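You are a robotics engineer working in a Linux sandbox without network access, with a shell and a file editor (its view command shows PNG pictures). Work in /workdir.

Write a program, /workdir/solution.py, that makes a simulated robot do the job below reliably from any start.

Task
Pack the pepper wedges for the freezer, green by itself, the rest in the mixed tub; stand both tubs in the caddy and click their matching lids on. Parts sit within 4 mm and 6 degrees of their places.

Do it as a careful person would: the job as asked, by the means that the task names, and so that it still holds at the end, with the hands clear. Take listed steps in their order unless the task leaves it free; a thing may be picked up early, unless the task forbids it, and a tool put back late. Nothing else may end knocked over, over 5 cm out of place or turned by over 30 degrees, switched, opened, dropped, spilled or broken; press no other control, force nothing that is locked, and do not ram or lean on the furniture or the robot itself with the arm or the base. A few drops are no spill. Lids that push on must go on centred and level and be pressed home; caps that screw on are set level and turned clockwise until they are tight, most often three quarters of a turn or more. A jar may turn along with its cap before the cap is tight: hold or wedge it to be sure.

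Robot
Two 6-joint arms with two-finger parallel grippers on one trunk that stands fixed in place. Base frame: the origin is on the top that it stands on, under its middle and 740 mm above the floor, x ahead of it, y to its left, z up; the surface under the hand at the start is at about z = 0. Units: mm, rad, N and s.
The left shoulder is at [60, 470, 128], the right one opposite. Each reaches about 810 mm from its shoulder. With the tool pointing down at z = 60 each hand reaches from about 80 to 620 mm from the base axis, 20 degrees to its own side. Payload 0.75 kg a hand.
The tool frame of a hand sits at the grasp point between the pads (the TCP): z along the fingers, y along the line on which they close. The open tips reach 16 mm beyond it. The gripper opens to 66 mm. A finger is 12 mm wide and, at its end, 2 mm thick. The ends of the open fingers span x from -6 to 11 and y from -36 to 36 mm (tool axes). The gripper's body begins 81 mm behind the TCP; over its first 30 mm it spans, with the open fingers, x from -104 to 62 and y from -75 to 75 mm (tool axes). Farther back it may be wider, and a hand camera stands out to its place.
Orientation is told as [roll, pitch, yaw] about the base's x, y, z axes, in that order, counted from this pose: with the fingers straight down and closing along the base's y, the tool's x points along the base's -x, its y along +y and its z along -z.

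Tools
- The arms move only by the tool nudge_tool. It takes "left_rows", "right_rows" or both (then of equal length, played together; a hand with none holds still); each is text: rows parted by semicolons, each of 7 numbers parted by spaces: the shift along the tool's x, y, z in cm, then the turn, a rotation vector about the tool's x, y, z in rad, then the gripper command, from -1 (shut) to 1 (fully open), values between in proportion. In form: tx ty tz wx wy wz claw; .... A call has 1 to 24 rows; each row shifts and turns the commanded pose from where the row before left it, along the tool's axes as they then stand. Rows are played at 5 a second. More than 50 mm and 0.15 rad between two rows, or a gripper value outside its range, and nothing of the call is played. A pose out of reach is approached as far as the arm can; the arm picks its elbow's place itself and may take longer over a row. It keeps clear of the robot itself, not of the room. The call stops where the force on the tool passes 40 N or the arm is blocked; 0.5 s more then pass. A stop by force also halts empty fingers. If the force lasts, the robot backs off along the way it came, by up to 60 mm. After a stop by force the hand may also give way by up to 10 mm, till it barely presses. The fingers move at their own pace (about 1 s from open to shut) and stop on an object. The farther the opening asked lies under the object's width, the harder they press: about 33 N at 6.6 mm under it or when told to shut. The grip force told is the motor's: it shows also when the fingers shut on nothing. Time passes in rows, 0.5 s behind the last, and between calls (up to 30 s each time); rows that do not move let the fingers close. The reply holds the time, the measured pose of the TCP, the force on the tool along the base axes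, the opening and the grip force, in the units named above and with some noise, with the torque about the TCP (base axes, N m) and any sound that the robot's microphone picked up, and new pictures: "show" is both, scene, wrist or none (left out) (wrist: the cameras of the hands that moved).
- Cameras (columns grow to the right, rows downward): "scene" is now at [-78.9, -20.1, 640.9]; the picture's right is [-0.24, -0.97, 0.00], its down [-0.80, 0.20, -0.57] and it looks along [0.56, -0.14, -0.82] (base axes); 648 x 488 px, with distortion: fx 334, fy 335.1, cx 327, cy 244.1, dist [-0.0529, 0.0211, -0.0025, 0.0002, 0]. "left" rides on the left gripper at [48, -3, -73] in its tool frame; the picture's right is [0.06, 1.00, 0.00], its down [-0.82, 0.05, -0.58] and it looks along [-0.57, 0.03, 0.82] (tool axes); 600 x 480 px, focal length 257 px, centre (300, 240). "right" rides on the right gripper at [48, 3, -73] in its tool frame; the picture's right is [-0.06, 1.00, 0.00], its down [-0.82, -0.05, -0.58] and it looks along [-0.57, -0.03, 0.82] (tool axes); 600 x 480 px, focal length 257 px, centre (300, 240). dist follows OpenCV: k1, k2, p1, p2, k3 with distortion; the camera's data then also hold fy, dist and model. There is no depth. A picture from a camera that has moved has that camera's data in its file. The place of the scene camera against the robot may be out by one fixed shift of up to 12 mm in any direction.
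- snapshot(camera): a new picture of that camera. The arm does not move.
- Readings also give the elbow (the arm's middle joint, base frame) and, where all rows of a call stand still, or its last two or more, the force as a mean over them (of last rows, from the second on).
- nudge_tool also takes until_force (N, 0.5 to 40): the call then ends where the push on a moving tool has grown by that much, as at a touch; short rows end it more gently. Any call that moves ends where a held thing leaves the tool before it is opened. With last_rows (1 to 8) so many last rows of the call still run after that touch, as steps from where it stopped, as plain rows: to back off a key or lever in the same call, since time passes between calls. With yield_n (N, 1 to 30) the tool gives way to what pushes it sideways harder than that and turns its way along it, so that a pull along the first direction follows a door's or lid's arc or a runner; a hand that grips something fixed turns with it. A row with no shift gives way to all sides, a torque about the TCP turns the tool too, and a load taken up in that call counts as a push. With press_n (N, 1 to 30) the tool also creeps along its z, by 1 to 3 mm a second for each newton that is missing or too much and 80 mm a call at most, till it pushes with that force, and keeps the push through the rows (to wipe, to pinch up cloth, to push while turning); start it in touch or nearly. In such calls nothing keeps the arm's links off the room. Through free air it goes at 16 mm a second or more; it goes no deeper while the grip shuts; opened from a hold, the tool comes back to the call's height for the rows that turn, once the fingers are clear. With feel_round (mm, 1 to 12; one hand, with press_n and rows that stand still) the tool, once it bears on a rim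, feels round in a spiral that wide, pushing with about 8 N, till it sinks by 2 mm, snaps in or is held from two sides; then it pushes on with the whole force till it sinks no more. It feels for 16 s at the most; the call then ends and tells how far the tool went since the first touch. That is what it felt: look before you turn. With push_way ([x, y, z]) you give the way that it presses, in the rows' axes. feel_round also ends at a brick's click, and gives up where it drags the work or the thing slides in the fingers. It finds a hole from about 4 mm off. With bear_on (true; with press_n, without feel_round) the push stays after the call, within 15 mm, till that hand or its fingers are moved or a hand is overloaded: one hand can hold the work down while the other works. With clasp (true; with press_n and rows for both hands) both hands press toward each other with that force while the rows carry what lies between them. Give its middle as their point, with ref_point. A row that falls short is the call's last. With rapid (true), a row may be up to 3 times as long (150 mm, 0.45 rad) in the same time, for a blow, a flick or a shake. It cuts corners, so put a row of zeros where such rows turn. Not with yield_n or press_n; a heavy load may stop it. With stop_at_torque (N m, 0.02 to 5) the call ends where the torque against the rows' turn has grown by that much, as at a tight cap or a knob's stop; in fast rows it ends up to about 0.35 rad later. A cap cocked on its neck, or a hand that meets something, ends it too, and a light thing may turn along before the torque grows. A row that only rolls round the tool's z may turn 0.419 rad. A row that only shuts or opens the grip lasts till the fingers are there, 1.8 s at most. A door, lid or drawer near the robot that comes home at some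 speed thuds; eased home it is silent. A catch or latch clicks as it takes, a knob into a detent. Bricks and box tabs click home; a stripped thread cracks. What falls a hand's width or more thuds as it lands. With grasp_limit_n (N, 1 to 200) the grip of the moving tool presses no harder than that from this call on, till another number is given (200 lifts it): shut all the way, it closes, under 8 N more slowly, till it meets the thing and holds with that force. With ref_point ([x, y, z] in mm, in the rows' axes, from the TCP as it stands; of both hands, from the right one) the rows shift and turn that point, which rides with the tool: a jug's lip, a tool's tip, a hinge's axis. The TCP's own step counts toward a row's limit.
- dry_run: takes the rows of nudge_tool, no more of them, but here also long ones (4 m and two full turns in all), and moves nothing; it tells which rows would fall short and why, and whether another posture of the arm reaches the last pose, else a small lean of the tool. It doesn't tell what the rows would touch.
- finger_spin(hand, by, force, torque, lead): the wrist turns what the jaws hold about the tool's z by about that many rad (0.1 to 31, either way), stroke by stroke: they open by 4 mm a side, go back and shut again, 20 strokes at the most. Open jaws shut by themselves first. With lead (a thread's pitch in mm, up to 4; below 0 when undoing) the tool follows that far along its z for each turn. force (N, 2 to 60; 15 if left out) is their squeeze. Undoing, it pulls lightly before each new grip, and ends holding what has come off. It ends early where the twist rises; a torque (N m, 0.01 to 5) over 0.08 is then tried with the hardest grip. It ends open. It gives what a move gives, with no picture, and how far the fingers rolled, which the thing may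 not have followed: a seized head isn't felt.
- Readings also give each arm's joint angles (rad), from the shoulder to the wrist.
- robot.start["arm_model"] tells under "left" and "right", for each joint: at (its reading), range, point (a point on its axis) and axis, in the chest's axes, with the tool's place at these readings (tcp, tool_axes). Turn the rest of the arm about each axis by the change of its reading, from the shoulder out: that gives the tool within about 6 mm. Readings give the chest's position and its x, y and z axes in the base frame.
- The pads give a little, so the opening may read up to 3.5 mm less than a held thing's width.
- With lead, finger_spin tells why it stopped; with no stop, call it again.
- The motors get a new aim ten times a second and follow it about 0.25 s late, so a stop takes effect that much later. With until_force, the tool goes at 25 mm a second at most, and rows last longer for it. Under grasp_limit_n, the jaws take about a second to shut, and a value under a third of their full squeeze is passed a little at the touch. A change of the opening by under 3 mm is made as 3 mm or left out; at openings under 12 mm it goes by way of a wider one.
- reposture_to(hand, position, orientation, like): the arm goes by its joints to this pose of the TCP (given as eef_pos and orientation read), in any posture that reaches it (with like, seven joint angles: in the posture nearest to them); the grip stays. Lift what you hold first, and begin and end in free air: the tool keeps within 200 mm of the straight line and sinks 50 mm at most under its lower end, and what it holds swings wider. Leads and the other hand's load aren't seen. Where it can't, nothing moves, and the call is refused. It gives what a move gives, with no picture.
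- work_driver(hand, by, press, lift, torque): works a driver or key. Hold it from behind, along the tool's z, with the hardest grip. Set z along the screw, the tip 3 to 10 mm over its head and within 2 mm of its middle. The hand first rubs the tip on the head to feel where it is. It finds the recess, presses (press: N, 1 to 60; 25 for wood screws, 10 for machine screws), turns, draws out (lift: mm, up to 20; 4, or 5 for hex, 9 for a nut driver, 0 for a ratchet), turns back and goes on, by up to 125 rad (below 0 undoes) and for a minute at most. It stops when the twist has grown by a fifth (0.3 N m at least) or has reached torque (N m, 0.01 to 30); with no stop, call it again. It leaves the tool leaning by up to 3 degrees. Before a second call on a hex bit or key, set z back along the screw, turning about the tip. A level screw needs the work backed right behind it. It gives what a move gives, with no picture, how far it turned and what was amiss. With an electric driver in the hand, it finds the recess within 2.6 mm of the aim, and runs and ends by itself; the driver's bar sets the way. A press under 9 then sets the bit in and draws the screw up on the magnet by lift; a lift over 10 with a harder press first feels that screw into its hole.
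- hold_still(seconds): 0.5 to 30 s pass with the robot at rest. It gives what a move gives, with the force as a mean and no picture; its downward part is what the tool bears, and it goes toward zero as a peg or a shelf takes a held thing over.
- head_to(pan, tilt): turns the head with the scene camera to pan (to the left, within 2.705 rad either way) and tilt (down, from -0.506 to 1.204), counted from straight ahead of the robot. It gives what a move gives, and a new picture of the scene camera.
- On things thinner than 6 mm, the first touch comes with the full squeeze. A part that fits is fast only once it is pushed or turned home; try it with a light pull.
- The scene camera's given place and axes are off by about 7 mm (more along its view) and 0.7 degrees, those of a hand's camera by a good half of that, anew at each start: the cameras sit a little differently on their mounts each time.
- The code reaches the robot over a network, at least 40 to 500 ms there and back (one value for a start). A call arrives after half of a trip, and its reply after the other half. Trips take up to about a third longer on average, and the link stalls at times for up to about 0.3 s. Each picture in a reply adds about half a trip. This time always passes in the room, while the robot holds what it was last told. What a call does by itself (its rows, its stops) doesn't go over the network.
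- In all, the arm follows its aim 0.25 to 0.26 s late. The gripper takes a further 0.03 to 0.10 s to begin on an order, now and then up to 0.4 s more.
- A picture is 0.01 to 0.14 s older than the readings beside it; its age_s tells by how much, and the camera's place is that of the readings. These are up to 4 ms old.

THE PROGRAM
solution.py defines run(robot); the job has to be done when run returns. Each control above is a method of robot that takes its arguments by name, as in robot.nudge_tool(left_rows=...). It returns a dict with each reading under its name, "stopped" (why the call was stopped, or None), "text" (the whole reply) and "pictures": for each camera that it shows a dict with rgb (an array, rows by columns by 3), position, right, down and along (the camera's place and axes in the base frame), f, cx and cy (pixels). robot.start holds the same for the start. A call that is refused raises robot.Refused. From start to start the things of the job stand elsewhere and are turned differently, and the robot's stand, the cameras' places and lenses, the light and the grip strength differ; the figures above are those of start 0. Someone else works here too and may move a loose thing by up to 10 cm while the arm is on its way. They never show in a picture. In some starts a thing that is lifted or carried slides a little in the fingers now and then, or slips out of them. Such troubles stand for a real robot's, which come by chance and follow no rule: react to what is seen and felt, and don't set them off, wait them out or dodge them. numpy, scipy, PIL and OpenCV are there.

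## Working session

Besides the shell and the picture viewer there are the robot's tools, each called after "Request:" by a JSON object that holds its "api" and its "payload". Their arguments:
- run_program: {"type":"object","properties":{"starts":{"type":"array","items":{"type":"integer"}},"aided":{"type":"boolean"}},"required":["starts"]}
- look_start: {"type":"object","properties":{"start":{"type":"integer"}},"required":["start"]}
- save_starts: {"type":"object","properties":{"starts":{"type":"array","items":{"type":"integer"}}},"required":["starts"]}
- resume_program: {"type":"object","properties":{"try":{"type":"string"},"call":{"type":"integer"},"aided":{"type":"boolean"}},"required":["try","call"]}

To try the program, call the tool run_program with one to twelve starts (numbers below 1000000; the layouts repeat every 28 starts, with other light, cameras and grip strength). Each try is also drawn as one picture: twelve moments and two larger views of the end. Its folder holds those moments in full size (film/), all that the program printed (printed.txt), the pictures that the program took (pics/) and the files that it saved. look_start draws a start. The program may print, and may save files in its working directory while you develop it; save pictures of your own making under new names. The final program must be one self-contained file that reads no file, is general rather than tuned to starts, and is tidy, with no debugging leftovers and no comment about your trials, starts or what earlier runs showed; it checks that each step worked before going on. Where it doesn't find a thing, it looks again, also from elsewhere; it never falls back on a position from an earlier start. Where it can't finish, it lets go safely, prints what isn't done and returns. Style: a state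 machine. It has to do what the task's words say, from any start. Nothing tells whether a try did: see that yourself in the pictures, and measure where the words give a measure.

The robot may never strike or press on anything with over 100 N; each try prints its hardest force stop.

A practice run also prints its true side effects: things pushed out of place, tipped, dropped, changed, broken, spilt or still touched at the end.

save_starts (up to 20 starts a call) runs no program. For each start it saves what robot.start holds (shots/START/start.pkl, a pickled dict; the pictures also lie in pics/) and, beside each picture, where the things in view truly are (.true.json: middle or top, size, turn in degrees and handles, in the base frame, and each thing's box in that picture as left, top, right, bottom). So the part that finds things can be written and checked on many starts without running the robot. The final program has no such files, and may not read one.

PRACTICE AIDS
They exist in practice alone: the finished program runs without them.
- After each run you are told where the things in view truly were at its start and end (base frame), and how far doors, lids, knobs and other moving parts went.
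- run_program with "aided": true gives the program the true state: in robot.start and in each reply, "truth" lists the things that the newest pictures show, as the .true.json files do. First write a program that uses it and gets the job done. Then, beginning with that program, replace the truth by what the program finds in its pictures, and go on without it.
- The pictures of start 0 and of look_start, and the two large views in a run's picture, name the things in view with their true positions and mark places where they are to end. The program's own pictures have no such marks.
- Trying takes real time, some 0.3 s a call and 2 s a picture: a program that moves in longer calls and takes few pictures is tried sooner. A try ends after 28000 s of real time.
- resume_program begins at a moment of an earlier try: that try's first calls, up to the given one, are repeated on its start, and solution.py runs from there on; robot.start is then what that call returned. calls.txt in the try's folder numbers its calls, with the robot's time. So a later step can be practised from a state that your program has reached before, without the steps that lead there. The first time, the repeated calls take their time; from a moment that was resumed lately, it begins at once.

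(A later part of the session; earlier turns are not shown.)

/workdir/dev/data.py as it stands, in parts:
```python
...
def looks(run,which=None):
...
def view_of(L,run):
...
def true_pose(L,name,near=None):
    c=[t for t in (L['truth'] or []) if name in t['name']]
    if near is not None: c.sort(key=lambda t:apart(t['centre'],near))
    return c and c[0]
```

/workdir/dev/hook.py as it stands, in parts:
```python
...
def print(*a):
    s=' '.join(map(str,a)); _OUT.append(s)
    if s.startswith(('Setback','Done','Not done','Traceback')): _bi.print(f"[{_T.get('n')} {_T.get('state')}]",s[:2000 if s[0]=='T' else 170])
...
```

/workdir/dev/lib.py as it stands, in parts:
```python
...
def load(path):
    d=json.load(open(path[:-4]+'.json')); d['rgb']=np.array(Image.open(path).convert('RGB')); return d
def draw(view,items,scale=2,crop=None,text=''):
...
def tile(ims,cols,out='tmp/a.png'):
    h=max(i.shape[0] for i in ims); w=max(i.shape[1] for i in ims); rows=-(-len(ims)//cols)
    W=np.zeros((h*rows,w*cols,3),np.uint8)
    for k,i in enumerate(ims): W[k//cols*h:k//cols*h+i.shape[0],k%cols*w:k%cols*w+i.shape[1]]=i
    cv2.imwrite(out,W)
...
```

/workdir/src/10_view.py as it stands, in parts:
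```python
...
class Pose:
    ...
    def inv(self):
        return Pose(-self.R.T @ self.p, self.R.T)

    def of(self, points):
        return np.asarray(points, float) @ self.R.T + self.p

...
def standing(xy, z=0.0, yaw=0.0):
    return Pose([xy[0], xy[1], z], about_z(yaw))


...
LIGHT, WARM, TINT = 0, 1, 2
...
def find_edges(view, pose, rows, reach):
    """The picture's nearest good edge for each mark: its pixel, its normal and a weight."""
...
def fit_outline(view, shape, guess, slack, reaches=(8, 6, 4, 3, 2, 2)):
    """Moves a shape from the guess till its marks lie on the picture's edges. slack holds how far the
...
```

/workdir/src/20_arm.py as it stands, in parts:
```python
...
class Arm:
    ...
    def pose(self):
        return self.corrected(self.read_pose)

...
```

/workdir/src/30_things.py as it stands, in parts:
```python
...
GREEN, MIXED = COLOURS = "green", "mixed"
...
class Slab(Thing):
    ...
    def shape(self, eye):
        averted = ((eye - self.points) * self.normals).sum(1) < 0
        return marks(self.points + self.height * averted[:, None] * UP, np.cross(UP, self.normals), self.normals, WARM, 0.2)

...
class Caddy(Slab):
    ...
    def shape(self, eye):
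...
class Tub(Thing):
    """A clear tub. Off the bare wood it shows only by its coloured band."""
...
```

Request:
{"api": "run_program", "payload": {"starts": [0,2,4,13,17,20], "aided": true}}

```text
start 0: the program ran to its end; ended at 508 s after 292 calls; force stops 0; side effects: none; picture: runs/016_start0/film.png
truly, at the start (base frame, mm): freezer caddy middle [166.0, -111.0, 11.0], turned 180.0 degrees; green pepper tub middle [156.0, -266.0, 27.0], turned 61.0 degrees; mixed pepper tub middle [327.0, -264.0, 27.0], turned -104.0 degrees; green pepper wedge middle [204.0, 3.0, 12.0], turned -147.0 degrees; green pepper wedge middle [309.0, 240.0, 8.0], turned -129.0 degrees; green pepper wedge middle [392.0, 49.0, 18.0], turned -97.0 degrees; red pepper wedge middle [156.0, 138.0, 8.0], turned 143.0 degrees; orange pepper wedge middle [254.0, 31.0, 18.0], turned -43.0 degrees; yellow pepper wedge middle [401.0, 95.0, 18.0], turned 5.0 degrees; tub lid middle [437.0, -400.0, 13.0], turned -174.0 degrees; tub lid middle [235.0, -458.0, 13.0], turned -26.0 degrees; small white chopping board middle [313.0, 80.0, 5.0], turned -78.0 degrees; leaflet middle [572.0, -102.0, 133.0], turned -92.0 degrees; rice ball middle [393.0, 329.0, 23.0], turned 50.0 degrees; rice ball middle [323.0, 339.0, 23.0], turned -20.0 degrees; rice ball middle [253.0, 329.0, 23.0], turned -90.0 degrees
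truly, at the end (base frame, mm): freezer caddy middle [164.0, -119.0, 11.0], turned -179.0 degrees; green pepper tub middle [221.0, -120.0, 31.0], turned 73.0 degrees; mixed pepper tub middle [106.0, -121.0, 31.0], turned -105.0 degrees; green pepper wedge middle [217.0, -143.0, 16.0], turned 170.0 degrees; red pepper wedge middle [88.0, -135.0, 16.0], turned 36.0 degrees; orange pepper wedge middle [123.0, -107.0, 16.0], turned -145.0 degrees; yellow pepper wedge middle [109.0, -116.0, 22.0], turned -144.0 degrees; tub lid middle [221.0, -120.0, 65.0], turned -177.0 degrees; tub lid middle [106.0, -121.0, 65.0], turned 1.0 degrees; pepper roaster middle [308.0, 559.0, 16.0], turned -90.0 degrees; rice ball middle [323.0, 339.0, 23.0], turned -20.0 degrees; rice ball middle [253.0, 329.0, 23.0], turned -90.0 degrees; oblong plate middle [323.0, 334.0, 6.0], turned -90.0 degrees; rice ball middle [393.0, 329.0, 23.0], turned 50.0 degrees; leaflet middle [582.0, 539.0, 133.0], turned -90.0 degrees
[292 withdraw] Done: both tubs are packed, in the caddy and shut.
calls 292 t 508.4 cpu 29

start 2: the program ran to its end; ended at 584 s after 326 calls; force stops 5, the hardest at 48 N; side effects: none; picture: runs/016_start2/film.png
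truly, at the start (base frame, mm): freezer caddy middle [257.0, -121.0, 11.0], turned 130.0 degrees; green pepper tub middle [252.0, -317.0, 27.0], turned -83.0 degrees; mixed pepper tub middle [393.0, -343.0, 27.0], turned -89.0 degrees; green pepper wedge middle [237.0, 75.0, 18.0], turned -6.0 degrees; green pepper wedge middle [330.0, 152.0, 18.0], turned 109.0 degrees; green pepper wedge middle [429.0, 35.0, 18.0], turned -178.0 degrees; red pepper wedge middle [177.0, 103.0, 8.0], turned 29.0 degrees; orange pepper wedge middle [305.0, 46.0, 18.0], turned -27.0 degrees; yellow pepper wedge middle [382.0, 98.0, 18.0], turned 68.0 degrees; tub lid middle [530.0, -473.0, 13.0], turned -153.0 degrees; tub lid middle [219.0, -467.0, 13.0], turned -31.0 degrees; small white chopping board middle [337.0, 109.0, 5.0], turned -91.0 degrees; leaflet middle [582.0, -121.0, 133.0], turned -90.0 degrees; rice ball middle [253.0, 329.0, 23.0], turned -90.0 degrees; rice ball middle [323.0, 339.0, 23.0], turned -20.0 degrees; rice ball middle [393.0, 329.0, 23.0], turned 50.0 degrees
truly, at the end (base frame, mm): freezer caddy middle [253.0, -122.0, 11.0], turned 133.0 degrees; green pepper tub middle [214.0, -78.0, 41.0], turned -40.0 degrees; mixed pepper tub middle [396.0, -347.0, 27.0], turned -92.0 degrees; green pepper wedge middle [199.0, -109.0, 12.0], turned 152.0 degrees; green pepper wedge middle [206.0, -64.0, 21.0], turned 84.0 degrees; green pepper wedge middle [204.0, -96.0, 30.0], turned 88.0 degrees; red pepper wedge middle [409.0, -342.0, 12.0], turned 14.0 degrees; orange pepper wedge middle [380.0, -354.0, 12.0], turned -68.0 degrees; yellow pepper wedge middle [423.0, -341.0, 19.0], turned 11.0 degrees; tub lid middle [530.0, -473.0, 13.0], turned -153.0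 degrees; tub lid middle [219.0, -467.0, 13.0], turned -31.0 degrees; pepper roaster middle [308.0, 559.0, 16.0], turned -90.0 degrees; rice ball middle [323.0, 339.0, 23.0], turned -20.0 degrees; rice ball middle [253.0, 329.0, 23.0], turned -90.0 degrees; oblong plate middle [323.0, 334.0, 6.0], turned -90.0 degrees; rice ball middle [393.0, 329.0, 23.0], turned 50.0 degrees
[39 drop_wedge] Setback: the right hand stopped in row 12 (right hand): the held thing left the tool; the commanded pose is now the measured one
[49 pick_wedge] Setback: the right hand stopped in row 4 (right hand): the force on the tool passed its limit at 47 N (the readings are from after the stop); the commanded pose is now th
[61 pick_wedge] Setback: the right hand stopped in row 4 (right hand): the force on the tool passed its limit at 46 N (the readings are from after the stop); the commanded pose is now th
[74 pick_wedge] Setback: the right hand stopped in row 5 (right hand): the force on the tool passed its limit at 48 N (the readings are from after the stop); the commanded pose is now th
[87 pick_wedge] Setback: the right hand stopped in row 4 (right hand): the force on the tool passed its limit at 48 N (the readings are from after the stop); the commanded pose is now th
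[100 pick_wedge] Setback: the right hand stopped in row 5 (right hand): the force on the tool passed its limit at 42 N (the readings are from after the stop); the commanded pose is now th
[273 set_tub] Setback: the green tub does not sink into its well
[297 set_tub] Setback: the green tub does not sink into its well
[321 set_tub] Setback: the green tub does not sink into its well
[326 withdraw] Not done: 1 wedges lie loose; only 2 wedges were seen into the green tub; the green tub is not in the caddy; the mixed tub is not in the caddy; the green tub's lid is not
calls 326 t 584.2 cpu 35

start 4: the program ran to its end; ended at 525 s after 304 calls; force stops 0; side effects: none; picture: runs/016_start4/film.png
truly, at the start (base frame, mm): freezer caddy middle [358.0, -121.0, 11.0], turned -90.0 degrees; green pepper tub middle [179.0, -336.0, 27.0], turned 23.0 degrees; mixed pepper tub middle [328.0, -337.0, 27.0], turned 175.0 degrees; green pepper wedge middle [226.0, 40.0, 8.0], turned 18.0 degrees; green pepper wedge middle [388.0, 133.0, 23.0], turned 112.0 degrees; green pepper wedge middle [404.0, 76.0, 18.0], turned -143.0 degrees; red pepper wedge middle [293.0, 103.0, 18.0], turned 41.0 degrees; orange pepper wedge middle [381.0, 28.0, 18.0], turned -147.0 degrees; yellow pepper wedge middle [440.0, 141.0, 18.0], turned 43.0 degrees; tub lid middle [541.0, -456.0, 13.0], turned 113.0 degrees; tub lid middle [173.0, -112.0, 13.0], turned -112.0 degrees; small white chopping board middle [387.0, 93.0, 5.0], turned -88.0 degrees; rice ball middle [303.0, 329.0, 23.0], turned -90.0 degrees; rice ball middle [373.0, 339.0, 23.0], turned -20.0 degrees; oblong plate middle [373.0, 334.0, 6.0], turned -90.0 degrees; rice ball middle [443.0, 329.0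, 23.0], turned 50.0 degrees
truly, at the end (base frame, mm): freezer caddy middle [358.0, -121.0, 11.0], turned -90.0 degrees; green pepper tub middle [440.0, -281.0, 27.0], turned 74.0 degrees; mixed pepper tub middle [335.0, -340.0, 27.0], turned 169.0 degrees; green pepper wedge middle [436.0, -259.0, 12.0], turned 103.0 degrees; green pepper wedge middle [442.0, -298.0, 17.0], turned 2.0 degrees; green pepper wedge middle [434.0, -272.0, 19.0], turned 103.0 degrees; red pepper wedge middle [362.0, -334.0, 19.0], turned 19.0 degrees; orange pepper wedge middle [350.0, -336.0, 29.0], turned 17.0 degrees; yellow pepper wedge middle [349.0, -336.0, 12.0], turned -160.0 degrees; tub lid middle [541.0, -456.0, 13.0], turned 113.0 degrees; tub lid middle [173.0, -112.0, 13.0], turned -112.0 degrees; pepper roaster middle [358.0, 559.0, 16.0], turned -90.0 degrees; rice ball middle [303.0, 329.0, 23.0], turned -90.0 degrees; rice ball middle [373.0, 339.0, 23.0], turned -20.0 degrees; oblong plate middle [373.0, 334.0, 6.0], turned -90.0 degrees; rice ball middle [443.0, 329.0, 23.0], turned 50.0 degrees
[199 set_tub] Setback: the caddy is not where it was
[221 set_tub] Setback: the green tub does not show in the hand as it should
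[224 put_down] Setback: the green tub does not show in the hand as it should
[246 set_tub] Setback: the green tub does not show in the hand as it should
[249 put_down] Setback: the green tub does not show in the hand as it should
[252 put_down] Setback: the green tub does not show in the hand as it should
[274 set_tub] Setback: the green tub does not show in the hand as it should
[296 set_tub] Setback: the green tub does not show in the hand as it should
[299 put_down] Setback: the green tub does not show in the hand as it should
[304 withdraw] Not done: the green tub is not in the caddy; the mixed tub is not in the caddy; the green tub's lid is not on; the mixed tub's lid is not on
calls 304 t 524.8 cpu 30

start 13: the program ran to its end; ended at 753 s after 394 calls; force stops 0; side effects: none; picture: runs/016_start13/film.png
truly, at the start (base frame, mm): freezer caddy middle [322.0, -104.0, 11.0], turned -14.0 degrees; green pepper tub middle [88.0, -228.0, 27.0], turned -87.0 degrees; mixed pepper tub middle [246.0, -296.0, 27.0], turned -97.0 degrees; green pepper wedge middle [174.0, 88.0, 18.0], turned 52.0 degrees; green pepper wedge middle [318.0, 238.0, 8.0], turned 109.0 degrees; green pepper wedge middle [330.0, 47.0, 18.0], turned -127.0 degrees; red pepper wedge middle [235.0, 239.0, 8.0], turned -69.0 degrees; orange pepper wedge middle [265.0, 70.0, 18.0], turned -35.0 degrees; yellow pepper wedge middle [428.0, 190.0, 8.0], turned 12.0 degrees; tub lid middle [437.0, -459.0, 13.0], turned 0.0 degrees; tub lid middle [230.0, -467.0, 13.0], turned 9.0 degrees; small white chopping board middle [289.0, 109.0, 5.0], turned -91.0 degrees; leaflet middle [567.0, -122.0, 133.0], turned -90.0 degrees; rice ball middle [393.0, 329.0, 23.0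], turned 50.0 degrees; rice ball middle [323.0, 339.0, 23.0], turned -20.0 degrees; rice ball middle [253.0, 329.0, 23.0], turned -90.0 degrees
truly, at the end (base frame, mm): freezer caddy middle [322.0, -106.0, 11.0], turned -15.0 degrees; green pepper tub middle [268.0, -92.0, 31.0], turned -99.0 degrees; mixed pepper tub middle [378.0, -123.0, 31.0], turned -96.0 degrees; green pepper wedge middle [258.0, -80.0, 24.0], turned 66.0 degrees; red pepper wedge middle [389.0, -119.0, 16.0], turned -149.0 degrees; orange pepper wedge middle [362.0, -137.0, 16.0], turned -47.0 degrees; yellow pepper wedge middle [400.0, -109.0, 23.0], turned -147.0 degrees; tub lid middle [268.0, -92.0, 65.0], turned -14.0 degrees; tub lid middle [378.0, -123.0, 65.0], turned -15.0 degrees; pepper roaster middle [308.0, 559.0, 16.0], turned -90.0 degrees; rice ball middle [323.0, 339.0, 23.0], turned -20.0 degrees; rice ball middle [253.0, 329.0, 23.0], turned -90.0 degrees; oblong plate middle [323.0, 334.0, 6.0], turned -90.0 degrees; rice ball middle [393.0, 329.0, 23.0], turned 50.0 degrees; leaflet middle [582.0, 539.0, 133.0], turned -90.0 degrees; cored red pepper middle [416.0, 775.0, 38.0], turned -90.0 degrees
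[39 pick_wedge] Setback: the right hand stopped in row 4 (right hand): the held thing left the tool; the commanded pose is now the measured one
[217 set_tub] Setback: the caddy is not where it was
[240 set_tub] Setback: the caddy is not where it was
[262 set_tub] Setback: the caddy is not where it was
[284 set_tub] Setback: the caddy is not where it was
[307 set_tub] Setback: the caddy is not where it was
[394 withdraw] Done: both tubs are packed, in the caddy and shut.
calls 394 t 752.3 cpu 44

start 17: the program ran to its end; ended at 608 s after 359 calls; force stops 0; side effects: none; picture: runs/016_start17/film.png
truly, at the start (base frame, mm): freezer caddy middle [376.0, -156.0, 11.0], turned -89.0 degrees; green pepper tub middle [244.0, -322.0, 27.0], turned 95.0 degrees; mixed pepper tub middle [444.0, -379.0, 27.0], turned -99.0 degrees; green pepper wedge middle [253.0, -75.0, 8.0], turned 31.0 degrees; green pepper wedge middle [231.0, 97.0, 18.0], turned -47.0 degrees; green pepper wedge middle [500.0, -62.0, 8.0], turned 166.0 degrees; red pepper wedge middle [156.0, 104.0, 18.0], turned 33.0 degrees; orange pepper wedge middle [216.0, 17.0, 18.0], turned -73.0 degrees; yellow pepper wedge middle [335.0, 41.0, 18.0], turned -109.0 degrees; tub lid middle [599.0, -528.0, 13.0], turned 9.0 degrees; tub lid middle [249.0, -483.0, 13.0], turned -160.0 degrees; small white chopping board middle [262.0, 84.0, 5.0], turned -93.0 degrees; rice ball middle [303.0, 279.0, 23.0], turned -90.0 degrees; rice ball middle [373.0, 289.0, 23.0], turned -20.0 degrees; oblong plate middle [373.0, 284.0, 6.0], turned -90.0 degrees; rice ball middle [443.0, 279.0, 23.0], turned 50.0 degrees
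truly, at the end (base frame, mm): freezer caddy middle [383.0, -153.0, 11.0], turned -88.0 degrees; green pepper tub middle [381.0, -97.0, 31.0], turned 92.0 degrees; mixed pepper tub middle [386.0, -212.0, 31.0], turned -79.0 degrees; red pepper wedge middle [404.0, -221.0, 16.0], turned -4.0 degrees; yellow pepper wedge middle [366.0, -222.0, 16.0], turned -149.0 degrees; tub lid middle [381.0, -97.0, 65.0], turned 95.0 degrees; tub lid middle [386.0, -212.0, 65.0], turned -86.0 degrees; pepper roaster middle [358.0, 509.0, 16.0], turned -90.0 degrees; rice ball middle [303.0, 279.0, 23.0], turned -90.0 degrees; rice ball middle [373.0, 289.0, 23.0], turned -20.0 degrees; cored yellow pepper middle [290.0, 726.0, 38.0], turned -84.0 degrees; oblong plate middle [373.0, 284.0, 6.0], turned -90.0 degrees; cored green pepper middle [378.0, 726.0, 38.0], turned -78.0 degrees; rice ball middle [443.0, 279.0, 23.0], turned 50.0 degrees; cored red pepper middle [466.0, 725.0, 38.0], turned -90.0 degrees; leaflet middle [632.0, 489.0, 133.0], turned -90.0 degrees
[182 set_tub] Setback: the caddy is not where it was
[204 set_tub] Setback: the caddy is not where it was
[225 set_tub] Setback: the caddy is not where it was
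[247 set_tub] Setback: the caddy is not where it was
[269 set_tub] Setback: the caddy is not where it was
[359 withdraw] Done: both tubs are packed, in the caddy and shut.
calls 359 t 608.0 cpu 42

start 20: the program ran to its end; ended at 550 s after 316 calls; force stops 0; side effects: none; picture: runs/016_start20/film.png
truly, at the start (base frame, mm): freezer caddy middle [170.0, -118.0, 11.0], turned 168.0 degrees; green pepper tub middle [236.0, -292.0, 27.0], turned -78.0 degrees; mixed pepper tub middle [389.0, -267.0, 27.0], turned -89.0 degrees; green pepper wedge middle [165.0, 92.0, 8.0], turned -164.0 degrees; green pepper wedge middle [273.0, 229.0, 8.0], turned -165.0 degrees; green pepper wedge middle [407.0, 106.0, 18.0], turned -46.0 degrees; red pepper wedge middle [246.0, 179.0, 18.0], turned 18.0 degrees; orange pepper wedge middle [341.0, 91.0, 18.0], turned 152.0 degrees; yellow pepper wedge middle [419.0, 166.0, 18.0], turned 12.0 degrees; tub lid middle [480.0, -398.0, 13.0], turned 164.0 degrees; tub lid middle [265.0, -438.0, 13.0], turned 173.0 degrees; small white chopping board middle [331.0, 101.0, 5.0], turned -96.0 degrees; leaflet middle [579.0, -84.0, 133.0], turned -88.0 degrees; rice ball middle [393.0, 329.0, 23.0], turned 50.0 degrees; rice ball middle [323.0, 339.0, 23.0], turned -20.0 degrees; rice ball middle [253.0, 329.0, 23.0], turned -90.0 degrees
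truly, at the end (base frame, mm): freezer caddy middle [169.0, -118.0, 11.0], turned 168.0 degrees; mixed pepper tub middle [224.0, -131.0, 31.0], turned -59.0 degrees; green pepper wedge middle [100.0, -125.0, 16.0], turned 65.0 degrees; red pepper wedge middle [241.0, -127.0, 16.0], turned -127.0 degrees; yellow pepper wedge middle [214.0, -149.0, 16.0], turned 61.0 degrees; tub lid middle [111.0, -107.0, 65.0], turned 170.0 degrees; tub lid middle [224.0, -131.0, 65.0], turned 170.0 degrees; pepper roaster middle [308.0, 559.0, 16.0], turned -90.0 degrees; rice ball middle [323.0, 339.0, 23.0], turned -20.0 degrees; rice ball middle [253.0, 329.0, 23.0], turned -90.0 degrees; oblong plate middle [323.0, 334.0, 6.0], turned -90.0 degrees; rice ball middle [393.0, 329.0, 23.0], turned 50.0 degrees; leaflet middle [582.0, 539.0, 133.0], turned -90.0 degrees; cored green pepper middle [328.0, 776.0, 38.0], turned -78.0 degrees; cored red pepper middle [416.0, 775.0, 38.0], turned -90.0 degrees; bamboo chopping board middle [328.0, 821.0, 5.0], turned -90.0 degrees
[232 set_tub] Setback: the mixed tub does not show in the hand as it should
[316 withdraw] Done: both tubs are packed, in the caddy and shut.
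calls 316 t 550.1 cpu 30
```

```bash
cd /workdir && cat dev/lib.py dev/data.py dev/sheet.py && ls runs/016_start2 runs/016_start2/pics | head -30
```

```text
import glob, json, pickle, sys, os
sys.path.insert(0,'/workdir/dev')
from PIL import Image
for _f in sorted(glob.glob('/workdir/src/[0-9]*.py')): exec(compile(open(_f).read(),_f,'exec'))
np.set_printoptions(linewidth=200,suppress=True,precision=2)
def load(path):
    d=json.load(open(path[:-4]+'.json')); d['rgb']=np.array(Image.open(path).convert('RGB')); return d
def draw(view,items,scale=2,crop=None,text=''):
    im=cv2.resize(np.clip(view.rgb,0,255).astype(np.uint8)[...,::-1],None,fx=scale,fy=scale,interpolation=cv2.INTER_CUBIC).copy()
    for pose,shape in items:
        rows=shape(pose.inv().of(view.camera.p)); e,a,w,s=find_edges(view,pose,rows,2)
        px=view.project(pose.of(rows[:,:3]))
        for p,q,ww,ss in zip(px,e,w,s):
            col=(255,0,0) if not ss else (0,255,0) if ww>0 and norm(p-q)<1 else (0,0,255)
            cv2.circle(im,tuple(np.round((p+.5)*scale-.5).astype(int)),1,col,-1)
    if crop is not None: im=im[int(crop[1]*scale):int(crop[3]*scale),int(crop[0]*scale):int(crop[2]*scale)].copy()
    cv2.putText(im,text,(3,12),0,.45,(0,255,255)); return im
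def tile(ims,cols,out='tmp/a.png'):
    h=max(i.shape[0] for i in ims); w=max(i.shape[1] for i in ims); rows=-(-len(ims)//cols)
    W=np.zeros((h*rows,w*cols,3),np.uint8)
    for k,i in enumerate(ims): W[k//cols*h:k//cols*h+i.shape[0],k%cols*w:k%cols*w+i.shape[1]]=i
    cv2.imwrite(out,W)
def bundle(obs,make,g0,slack,iters=6,reach=3):
    """obs: list of [view,pose]; make(g)->shape; fits shape numbers g with the poses."""
    from scipy.optimize import least_squares
    g=np.array(g0,float)
    for it in range(iters):
        E=[]
        for o in obs:
            o[1]=fit_outline(o[0],make(g),o[1],slack,(reach+2,reach,reach)).pose
            eye=o[1].inv().of(o[0].camera.p); rows=make(g)(eye); E.append((eye,)+find_edges(o[0],o[1],rows,reach if it<iters-2 else 2))
        def res(x):
            out=[]
            for k,(o,(eye,e,a,w,s)) in enumerate(zip(obs,E)):
                d=x[len(g)+6*k:len(g)+6*k+6]; P=Pose(o[1].p+d[:3],turn(d[3:]/100)@o[1].R)
                rows=make(x[:len(g)],g)(eye)
                out.append(((o[0].project(P.of(rows[:,:3]))-e)*a).sum(1)*np.sqrt(w)); out.append(d*.02)
            return np.concatenate(out+[(x[:len(g)]-g0)*.1])
        r=least_squares(res,np.r_[g,np.zeros(6*len(obs))],loss='cauchy',f_scale=.5,max_nfev=12)
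        g=r.x[:len(g)].copy()
        for k,o in enumerate(obs):
            d=r.x[len(g)+6*k:len(g)+6*k+6]; o[1]=Pose(o[1].p+d[:3],turn(d[3:]/100)@o[1].R)
        print(g,'rms',np.sqrt(np.mean(np.minimum(r.fun**2,1))).round(3))
    return g
def hand_view(e):
    """View of a collect.py log entry, with calibrated mount and finger mask."""
    v=View(e['reply']['pictures'][e['side']]); m=e['mount']; v.tool=v.camera*Pose(m[2],m[3]).inv(); v.camera=v.tool*Pose(m[0],m[1])
    for side in (-1,1):
        a,b,o,i=finger_edges(e['now'][e['side']+'_gripper_width'],side); v.hide(v.tool.of([a,b,a+60*o,b+60*i,b+90*i,a+60*o+[-80,0,0]]),4)
    return v
def bgr(v): return np.clip(v.rgb,0,255).astype(np.uint8)[...,::-1].copy()
"""looks(run) -> list of dicts for each picture the program took: file, side, call number, truth, opening, calibrated View."""
exec(open('/workdir/dev/lib.py').read())
class FakeLink:
    def __init__(s,start): s.now=start
def start_of(run):
    n=int(run.rstrip('/').split('start')[-1])
    st=pickle.load(open(f'/workdir/shots/{n%28}/start.pkl','rb')); return st
def looks(run,which=None):
    log=pickle.load(open(run+'/log.pkl','rb'))
    files=sorted(f for f in glob.glob(run+'/pics/*.png') if not os.path.basename(f).startswith('000'))
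    ents=[e for e in log if e['name'] in('snapshot','head_to')]
    files=files[len(files)-len(ents):]
    out=[]; now=None; k=0
    for e in log:
        if 'left_eef_pos' in e['reply']: now=e['reply']
        if e['name'] in('snapshot','head_to'):
            f=files[k]; k+=1
            out.append(dict(file=f,no=int(os.path.basename(f).split('_')[0]),side=f.split('_')[-1][:-4],n=e['n'],truth=e['reply'].get('truth'),now=now,look=e.get('look'),state=e.get('state')))
    return out
_M={}
def view_of(L,run):
    pic=load(L['file']); v=View(pic); side=L['side']
    if side=='scene':
        if L['look']: v.camera=Pose(*L['look']['camera'])
        return v
    w=L['now'][side+'_gripper_width']
    if L['look']:
        v.tool=Pose(*L['look']['tool']); v.camera=Pose(*L['look']['camera'])
    else:
        read=Pose(L['now'][side+'_eef_pos'],Rotation.from_euler('xyz',L['now'][side+'_orientation']).as_matrix()@DOWN)
        given=read.inv()*v.camera
        if (run,side) not in _M:
            p0=load(run+f'/pics/000_{side}.png'); v0=View(p0,given); rows=finger_marks(66)
            f=max((fit_outline(v0,lambda e:rows,Pose([x,y,0]),[4,4,4,.005,.005,.005],(12,8,5,3,2)) for x,y in((0,0),(-5,-4),(-5,4),(5,-4),(5,4))),key=lambda f:f.merit)
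            _M[run,side]=f.pose.inv()*given
        v.tool=read; v.camera=read*_M[run,side]
    for s in (-1,1):
        a,b,o,i=finger_edges(w,s); v.hide(v.tool.of([a,b,a+60*o,b+60*i,b+90*i,a+60*o+[-80,0,0]]),4)
    return v
def true_pose(L,name,near=None):
    c=[t for t in (L['truth'] or []) if name in t['name']]
    if near is not None: c.sort(key=lambda t:apart(t['centre'],near))
    return c and c[0]
import sys
from PIL import Image, ImageDraw
def sheet(files,out,cols=3,scale=1.0,crop=None):
    ims=[Image.open(f).convert('RGB') for f in files]
    if crop: ims=[i.crop(crop) for i in ims]
    w=int(max(i.width for i in ims)*scale); h=int(max(i.height for i in ims)*scale)
    rows=(len(ims)+cols-1)//cols
    W=Image.new('RGB',(w*cols,h*rows))
    for k,(i,f) in enumerate(zip(ims,files)):
        j=i.resize((int(i.width*scale),int(i.height*scale)),Image.LANCZOS)
        ImageDraw.Draw(j).text((3,j.height-12),f.split('/')[-1][:-4],fill=(255,255,0))
        W.paste(j,((k%cols)*w,(k//cols)*h))
    W.save(out)
if __name__=='__main__':
    out,cols,scale,crop=sys.argv[1:5]
    sheet(sys.argv[5:],out,int(cols),float(scale),None if crop=='-' else tuple(map(int,crop.split(','))))
runs/016_start2:
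calls.txt
film
film.png
log.pkl
pics
printed.txt
solution.py
trace.txt

runs/016_start2/pics:
000_left.json
000_left.png
000_right.json
000_right.png
000_scene.json
000_scene.png
004_scene.json
004_scene.png
006_left.json
006_left.png
010_right.json
010_right.png
013_right.json
013_right.png
015_right.json
015_right.png
017_scene.json
017_scene.png
020_right.json
```

View /workdir/runs/016_start0/film.png

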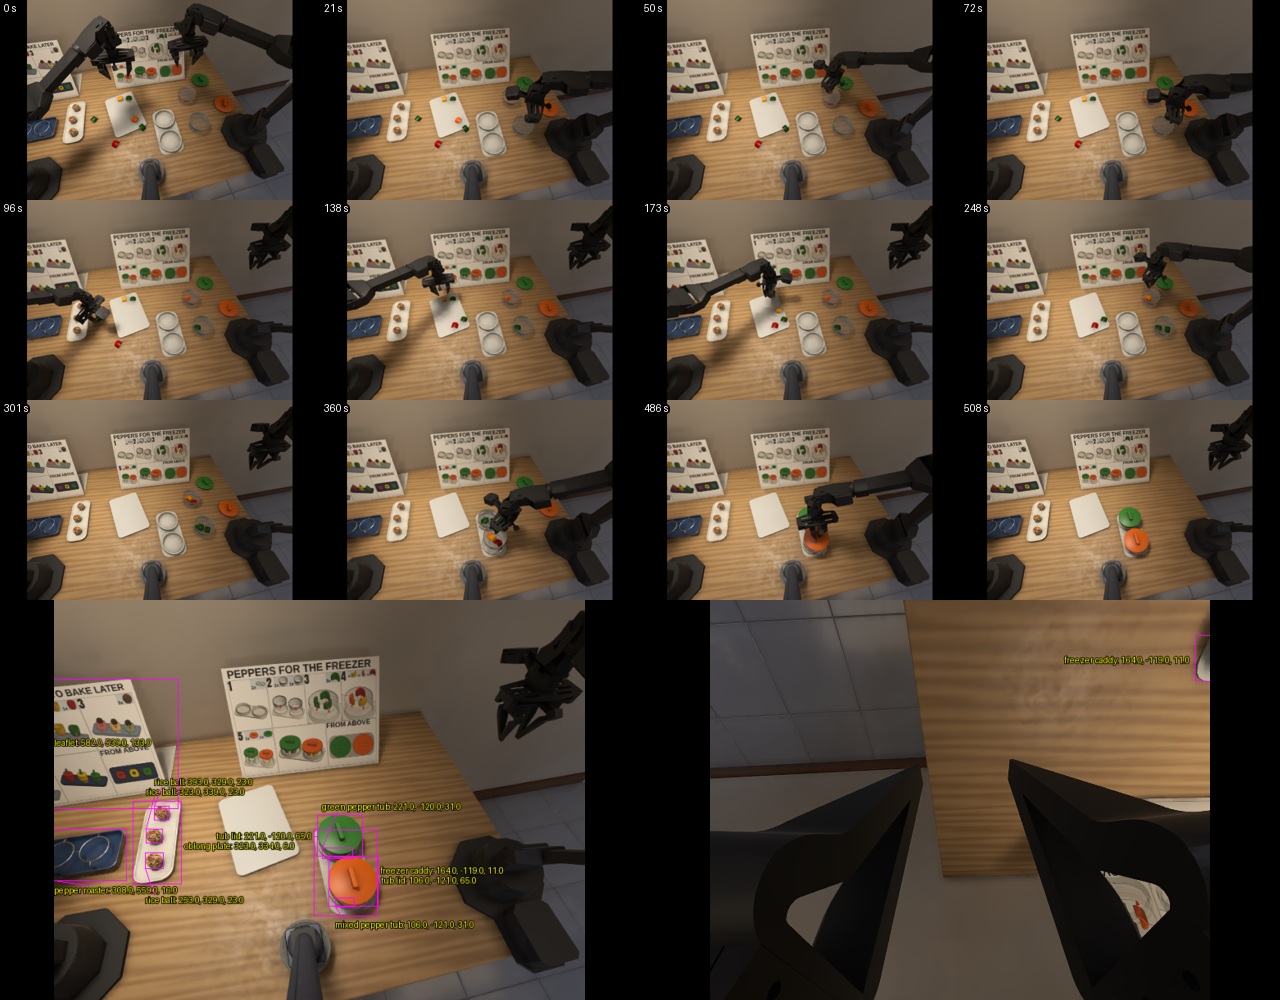

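```bash
cd /workdir && awk '/^\[1(7[0-9]|8[0-9]|9[0-9])\]/{p=1} p' runs/016_start4/trace.txt | head -120 | cut -c1-190
```

```text
[177] t=312 drop_wedge right 
     178 to [ 184.2 -337.1  125. ] 2 miss [-1.6 -1.1  0.6] 0.4 lean 0 tw -0.0 F [7.5, 10.3, 1.4]
     level tilt [-1.5  2.2  0. ] rise 0.2 trust 6 merit 0.50
     sight green tub True [ 183.4 -336.8    0. ] [ 2.4 -1.8] merit 0.50 
     180 to [ 171.9 -349.3   84.5] 1 miss [ 1.9 -0.   0.6] 0.5 lean 0 tw 0.0 F [-0.7, -1.6, 7.1]
     181 to [ 171.9 -349.3   46.5] 1 miss [-0.2 -0.1  0.1] 0.2 lean 0 tw 0.0 F [0.3, -1.8, 8.6]
     grip (40.5,) 40.5
     183 to [ 171.6 -349.3  125. ] 1 miss [-0.4  0.3  0.7] 0.4 lean 0 tw 0.0 F [0.8, 3.4, -8.4]
     level tilt [-1.2  1.6  0. ] rise 0.6 trust 8 merit 0.59
     sight green tub True [ 183.8 -339.4   -0.4] [ 1.8 -1.4] merit 0.59 
[184] t=324 survey right 
     185 to [ 280. -490.  260.] 2 miss [-0.8  0.9 -1. ] 0.2 lean 0 tw 0.1 F [-7.6, 2.2, -8.8]
     wedges [] leaflets [array([ 538.5, -118.6]), array([533.4, 538. ])]
[186] t=328 pick_tub right 
     187 to [ 357.1 -119.5  135. ] 2 miss [ 3.6 -1.   1. ] 0.2 lean 0 tw -0.0 F [-10.6, -14.0, -4.0]
     level tilt [0.  1.3 0. ] rise -1.1 trust 10 merit 0.59
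     sight caddy True [ 358.7 -119.7   -0.3] [0.7 1.3] merit 0.59 
     189 to [ 182.4 -341.   125. ] 2 miss [-0.5 -0.7  1.1] 0.2 lean 0 tw -0.0 F [8.2, 8.5, 0.2]
     level tilt [-2.1  1.7  0. ] rise 0.2 trust 9 merit 0.60
     sight green tub True [ 184.  -339.8    0. ] [ 2.  -1.8] merit 0.60 
     191 to [ 133.6 -323.2   95.7] 2 miss [1.1 0.4 2.2] 0.5 lean 7 tw 0.1 F [2.8, 5.4, 4.6]
     level tilt [-1.1  1.8  0. ] rise -1.3 trust 10 merit 0.56
     sight green tub True [ 184.  -335.     1.5] [2. 3.] merit 0.56 
     193 to [ 136.1 -319.1   74.8] 1 miss [ 0.5 -0.3 -0.3] 0.4 lean 7 tw 0.1 F [-2.0, -0.6, 7.3]
     194 to [ 138.3 -319.6   56.4] 1 miss [ 0.7 -0.7 -0.4] 0.3 lean 7 tw 0.1 F [-2.4, -0.6, 7.9]
     195 to [ 138.7 -319.8   52.4] 1 miss [ 0.4 -0.1 -0.9] 0.4 lean 7 tw 0.1 F [-0.1, -1.2, 8.5]
     grip (0, 200) 2.6
     197 to [ 139.1 -319.6   80.8] 1 miss [-0.8 -0.5 -1.1] 0.8 lean 7 tw 0.1 F [3.2, 2.5, -10.9]
[197] t=346 set_tub right 
     198 to [317.5 -36.1  87.1] 3 miss [ 0.3 -2.7 -1. ] 0.6 lean 7 tw -0.0 F [-2.7, -4.1, 2.8]
     load shift [-0.7  1.  -0.6] [-1.6  0.6 -0. ]
     caddy refit None
Setback: the caddy is not where it was
[199] t=350 recover right 
     grip (0,) 2.6
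[200] t=352 put_down right 
     201 to [196.6 -34.5  84.9] 3 miss [0.5 0.5 1.7] 0.3 lean 7 tw 1.6 F [1.7, 2.7, 5.9]
     load shift [ 3.3 -1.6 -3.1] [-1.6 -2.   0. ]
     203 to [196.6 -36.   59.1] 2 miss [ 1.8 -0.9 -1.4] 0.4 lean 5 tw 1.6 F [-0.1, 2.3, 5.8]
     press (3, 1.4) None moved [ 0.6  0.7 -6. ] F [-0.2, 0.9, 7.3]
     grip (10.6,) 10.5
     206 to [199.6 -40.5  96.5] 1 miss [ 0.7 -1.1 -3.4] 0.4 lean 6 tw 1.6 F [-1.5, 0.0, -8.6]
[206] t=364 survey right 
     208 to [ 280. -490.  260.] 2 miss [ 1.2  0.6 -2.3] 0.8 lean 0 tw 0.1 F [-8.8, 0.7, -8.8]
     wedges [] leaflets [array([ 538.5, -118.6]), array([533.4, 538. ])]
[209] t=372 pick_tub right 
     210 to [ 357.1 -119.5  135. ] 2 miss [ 0.1 -1.5 -0.8] 0.7 lean 0 tw -0.0 F [-10.6, -13.3, -4.9]
     level tilt [-0.1  1.5  0. ] rise -0.6 trust 13 merit 0.57
     sight caddy True [ 358.6 -119.8   -0.5] [0.6 1.2] merit 0.57 
     212 to [214.3   5.1 125. ] 2 miss [-1.7 -2.5 -1.5] 0.6 lean 0 tw -0.0 F [-5.1, -19.1, -4.2]
     level tilt [1.  2.9 0. ] rise -0.2 trust 7 merit 0.52
     sight green tub True [215.8   9.3  -1.5] [-0.2  4.3] merit 0.52 
     214 to [263.2 -14.7  94.1] 2 miss [-0.2  1.6 -0.4] 0.3 lean 7 tw -0.1 F [1.6, 3.7, 6.7]
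     level tilt [-0.8  2.1  0. ] rise 1.0 trust 5 merit 0.39
     sight green tub True [215.8   7.   -1.6] [-0.2  2. ] merit 0.39 
     216 to [260.8 -15.7  71.7] 1 miss [ 0.7  0.  -2.6] 0.4 lean 7 tw -0.1 F [0.9, 2.7, 5.7]
     217 to [258.9 -14.6  53.3] 1 miss [-0.2 -0.3 -5.8] 0.7 lean 7 tw -0.1 F [1.3, 0.5, 5.4]
     grip (0, 200) 2.7
     219 to [258.1 -15.2  76.2] 1 miss [-1.1 -1.2 -6.3] 0.8 lean 7 tw -0.1 F [0.2, 0.6, -9.1]
[219] t=387 set_tub right 
     220 to [391.9 -95.1  85.3] 3 miss [ 0.7 -0.  -0.7] 0.4 lean 7 tw -0.0 F [2.4, 2.6, 4.3]
Setback: the green tub does not show in the hand as it should
[221] t=390 recover right 
     grip (0,) 2.7
[222] t=391 put_down right 
     223 to [ 454.3 -325.5   82.8] 3 miss [-1.6  0.4 -2.8] 0.6 lean 7 tw -0.0 F [1.4, 1.2, 5.9]
Setback: the green tub does not show in the hand as it should
[224] t=395 recover right 
     grip (0,) 2.7
[225] t=396 put_down right 
     226 to [ 464.3 -345.6   82.8] 2 miss [-2.2 -1.  -2.7] 0.3 lean 7 tw 0.0 F [-13.9, -3.1, -1.2]
     load shift [ 1.  -3.7  0.9] [-0.1  6.6  0. ]
     228 to [ 462.1 -338.3   55.3] 2 miss [ 0.5 -0.   1. ] 0.2 lean 3 tw -0.0 F [2.2, -0.2, 5.7]
     press (3, 1.4) None moved [ 0.3  0.  -4.2] F [0.6, -1.3, 8.1]
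     grip (10.7,) 10.9
     231 to [ 461.  -339.6   97.2] 1 miss [ 0.3  0.9 -1.2] 0.3 lean 3 tw -0.0 F [0.7, 1.5, -9.1]
[231] t=406 survey right 
     232 to [ 280. -490.  260.] 2 miss [-1.1  0.5 -1.1] 0.3 lean 0 tw 0.1 F [3.6, 1.2, -7.0]
     wedges [] leaflets [array([ 538.5, -118.8]), array([533.8, 538.6])]
[233] t=409 pick_tub right 
     234 to [ 357.1 -119.5  135. ] 2 miss [ 1.7 -1.7  0.9] 0.6 lean 0 tw -0.0 F [-10.7, -14.2, -5.1]
     level tilt [-0.1  1.6  0. ] rise -0.3 trust 13 merit 0.59
     sight caddy True [ 358.5 -120.1   -0.6] [0.5 0.9] merit 0.59 
     236 to [ 453.7 -295.9  125. ] 2 miss [ 0.4 -0.1 -0.2] 0.3 lean 0 tw -0.0 F [-13.0, -4.5, -2.1]
     level tilt [-2.2  1.5  0. ] rise 0.5 trust 9 merit 0.60
     sight green tub True [ 453.8 -298.4   -0.3] [ 1.8 -3.4] merit 0.60 
     238 to [ 470.3 -348.8   95.4] 2 miss [1.9 0.8 1.5] 0.5 lean 7 tw 0.0 F [2.2, 1.6, 5.1]
     level tilt [-2.1  1.3  0. ] rise 4.3 trust 9 merit 0.47
     sight green tub True [ 451.3 -298.4   -2. ] [-0.7 -3.4] merit 0.47 
     240 to [ 467.2 -346.2   71.3] 1 miss [-1.2  1.2  0. ] 0.3 lean 7 tw 0.0 F [2.1, 0.7, 5.6]
     241 to [ 466.6 -344.1   53. ] 1 miss [0.1 1.2 0.5] 0.2 lean 7 tw 0.0 F [2.5, 0.9, 5.8]
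     242 to [ 466.5 -343.6   49. ] 1 miss [-0.7  0.4 -0.5] 0.2 lean 7 tw 0.0 F [2.7, 0.6, 5.9]
     grip (0, 200) 2.7
     244 to [ 465.1 -343.    76.2] 1 miss [0.6 0.5 0.8] 0.2 lean 7 tw 0.0 F [0.9, 1.3, -9.2]
[244] t=426 set_tub right 
     245 to [391.  -94.7  85.6] 3 miss [0.7 1.5 0.7] 0.6 lean 7 tw -0.0 F [1.7, 1.0, 5.1]
Setback: the green tub does not show in the hand as it should
[246] t=430 recover right 
     grip (0,) 2.7
[247] t=431 put_down right 
     248 to [ 454.1 -324.5   83.2] 3 miss [-0.4 -1.9 -0.8] 0.2 lean 7 tw -0.0 F [2.4, 1.2, 5.9]
Setback: the green tub does not show in the hand as it should
[249] t=434 recover right 
     grip (0,) 2.7
[250] t=436 put_down right 
     251 to [ 464.2 -344.5   83.2] 2 miss [-0.  -1.5 -1.6] 0.3 lean 7 tw 0.0 F [-15.2, -2.6, -1.4]
Setback: the green tub does not show in the hand as it should
[252] t=437 recover right 
     grip (0,) 2.7
[253] t=438 put_down right 
     254 to [ 464.3 -344.5   83.2] 2 miss [ 0.5  0.4 -1.1] 0.2 lean 7 tw 0.0 F [15.6, 2.5, -0.8]
     load shift [-1.1 -1.5  4.5] [-0.3  0.5  0. ]
     256 to [ 465.1 -343.1   47.6] 2 miss [-0.8  0.9  0.4] 0.1 lean 7 tw 0.0 F [2.2, -0.3, 5.6]
     press (3, 1.4) None moved [ 0.3  0.3 -1.9] F [4.6, 0.1, 9.7]
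     grip (10.7,) 10.7
     259 to [ 465.7 -347.4   91. ] 1 miss [-0.5 -0.1 -0.8] 0.6 lean 7 tw 0.0 F [0.8, -0.1, -8.4]
[259] t=448 survey right 
     260 to [ 280. -490.  260.] 2 miss [-4.2 -0.5  0.5] 0.4 lean 0 tw 0.1 F [1.9, 0.8, -7.5]
     wedges [] leaflets [array([ 538.5, -118.8]), array([533.4, 538. ])]
[261] t=451 pick_tub right 
```

```bash
cd /workdir && cat > dev/pics_of.py <<'E'
"""pics_of.py RUN state [side] -> lists picture files taken in a state"""
import sys
exec(open('/workdir/dev/data.py').read())
for L in looks(sys.argv[1]):
    if L['state'] in sys.argv[2].split(','): print(L['file'])
E
for s in 4 13 17; do python3 dev/pics_of.py runs/016_start$s set_tub | head -4; done > tmp/l.txt; python3 dev/sheet.py tmp/a.png 4 0.7 - $(cat tmp/l.txt)
```

```text
(no output)
```

View /workdir/tmp/a.png

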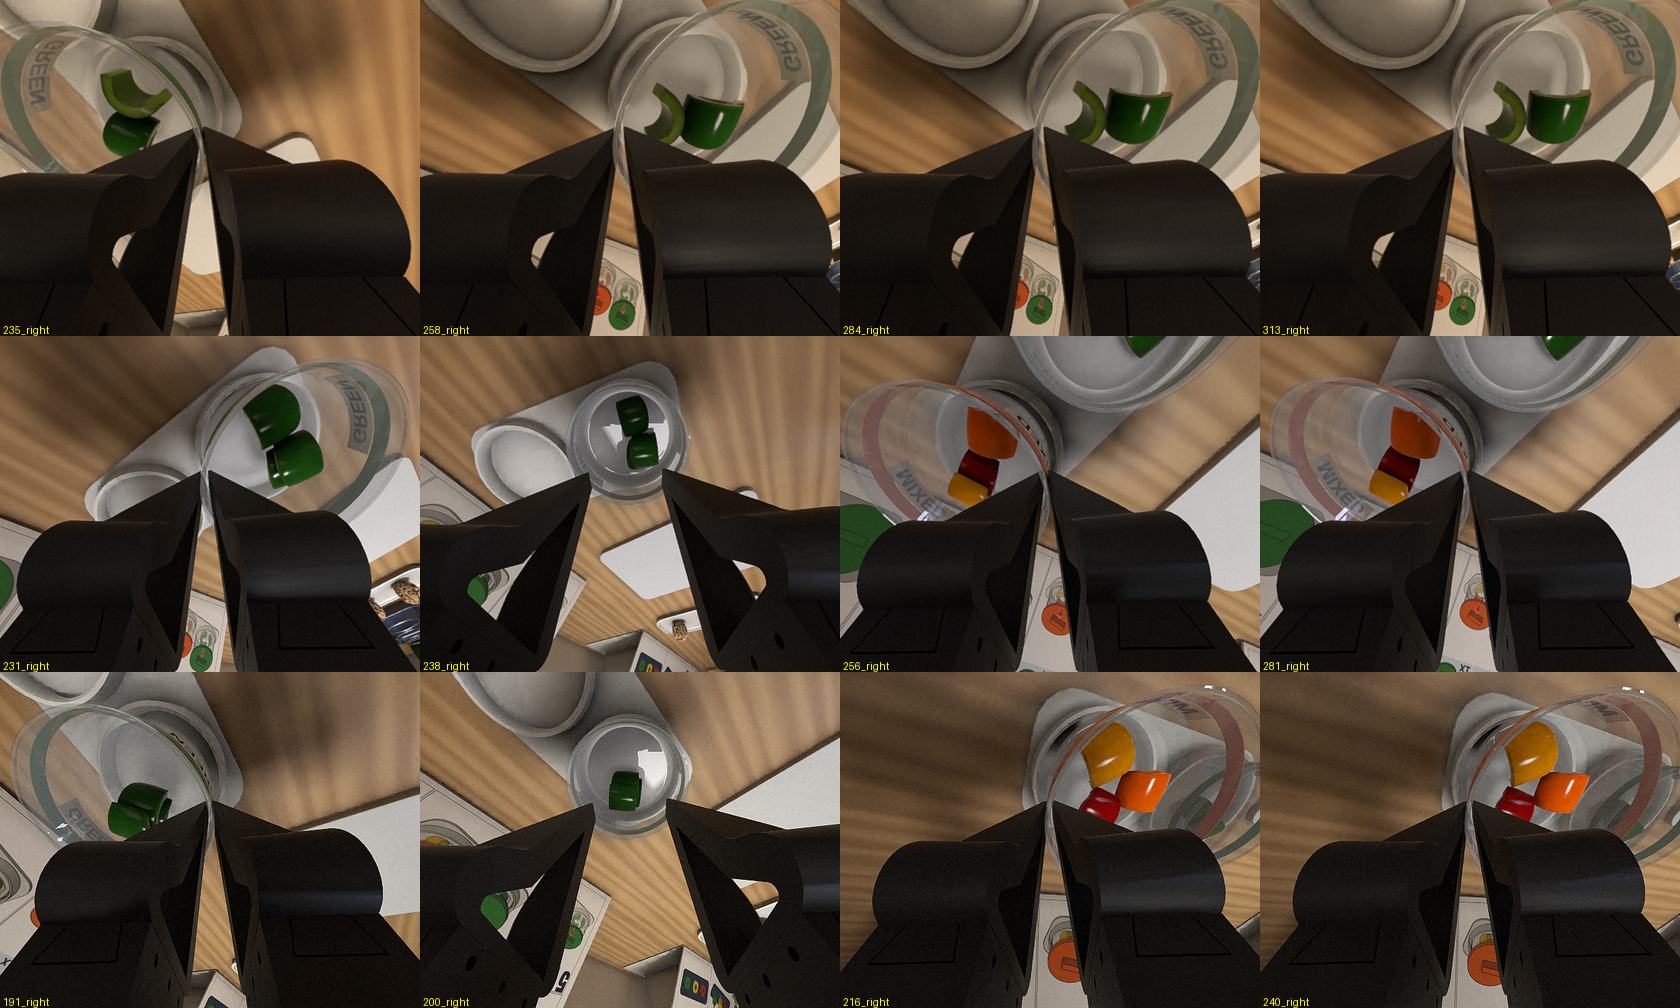

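```bash
cd /workdir && cat > dev/t_held.py <<'E'
exec(open('/workdir/dev/data.py').read())
import json
ims=[]
for run in sys.argv[1:]:
    log=pickle.load(open(run+'/log.pkl','rb'))
    for L in looks(run):
        if L['state']=='set_tub' and L['now']['right_gripper_width']<6:
            v=view_of(L,run)
            t=true_pose(L,'caddy')
            tubs=[x for x in L['truth'] if 'pepper tub' in x['name'] and x['centre'][2]>40]
            if not t or not tubs: print(L['file'],'no truth',bool(t),len(tubs)); continue
            c=Caddy(); c.pose=standing(t['centre'],0,np.radians(t['turn_deg'] if 'turn_deg' in t else t['turn']))
            v.doubt=2,0.012
            f=fit_outline(v,c.shape,c.pose,[20,20,2,.012,.012,.1],(14,10,8,6,4,3,2,2))
            rows=c.shape(f.pose.inv().of(v.camera.p)); e,a,w,s=find_edges(v,f.pose,rows,2); pl=rows[:,9]==WARM
            T=Tub(GREEN if 'green' in tubs[0]['name'] else MIXED)
            g=fit_outline(v,T.shape,standing(tubs[0]['centre'],tubs[0]['centre'][2]-27),[6,6,6,.1,.1,.001],(14,10,8,6,4,3,2,2))
            print(L['file'][5:],'caddy',f.pose.p-c.pose.p,'shown %.2f matched %.2f plate n %d m %.2f'%(f.shown,f.matched,(s&pl).sum(),w[s&pl].mean()),f.errors[:2],'| tub',g.pose.of([0,0,27])-tubs[0]['centre'],'%.2f %.2f'%(g.shown,g.matched),'lean %.1f'%np.degrees(g.pose.lean))
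            ims.append(draw(v,[(f.pose,c.shape),(g.pose,T.shape)],1.4,(0,0,600,300),L['file'][5:]))
tile(ims[::max(1,len(ims)//8)][:8],2)
E
python3 -c "
import pickle
l=pickle.load(open('runs/016_start4/log.pkl','rb'))
print([e for e in l if e['reply'].get('truth')][0]['reply']['truth'][0])"; python3 dev/t_held.py runs/016_*
```

```text
{'name': 'freezer caddy', 'centre': [358.0, -121.0, 11.0], 'size': [226.0, 112.0, 22.0], 'yaw': -90.0, 'tilt': 0, 'foot_top_z': [0.0, 22.0]}Traceback (most recent call last):
  File "/workdir/dev/t_held.py", line 12, in <module>
    c=Caddy(); c.pose=standing(t['centre'],0,np.radians(t['turn_deg'] if 'turn_deg' in t else t['turn']))
                                                                                              ~^^^^^^^^
KeyError: 'turn'
```

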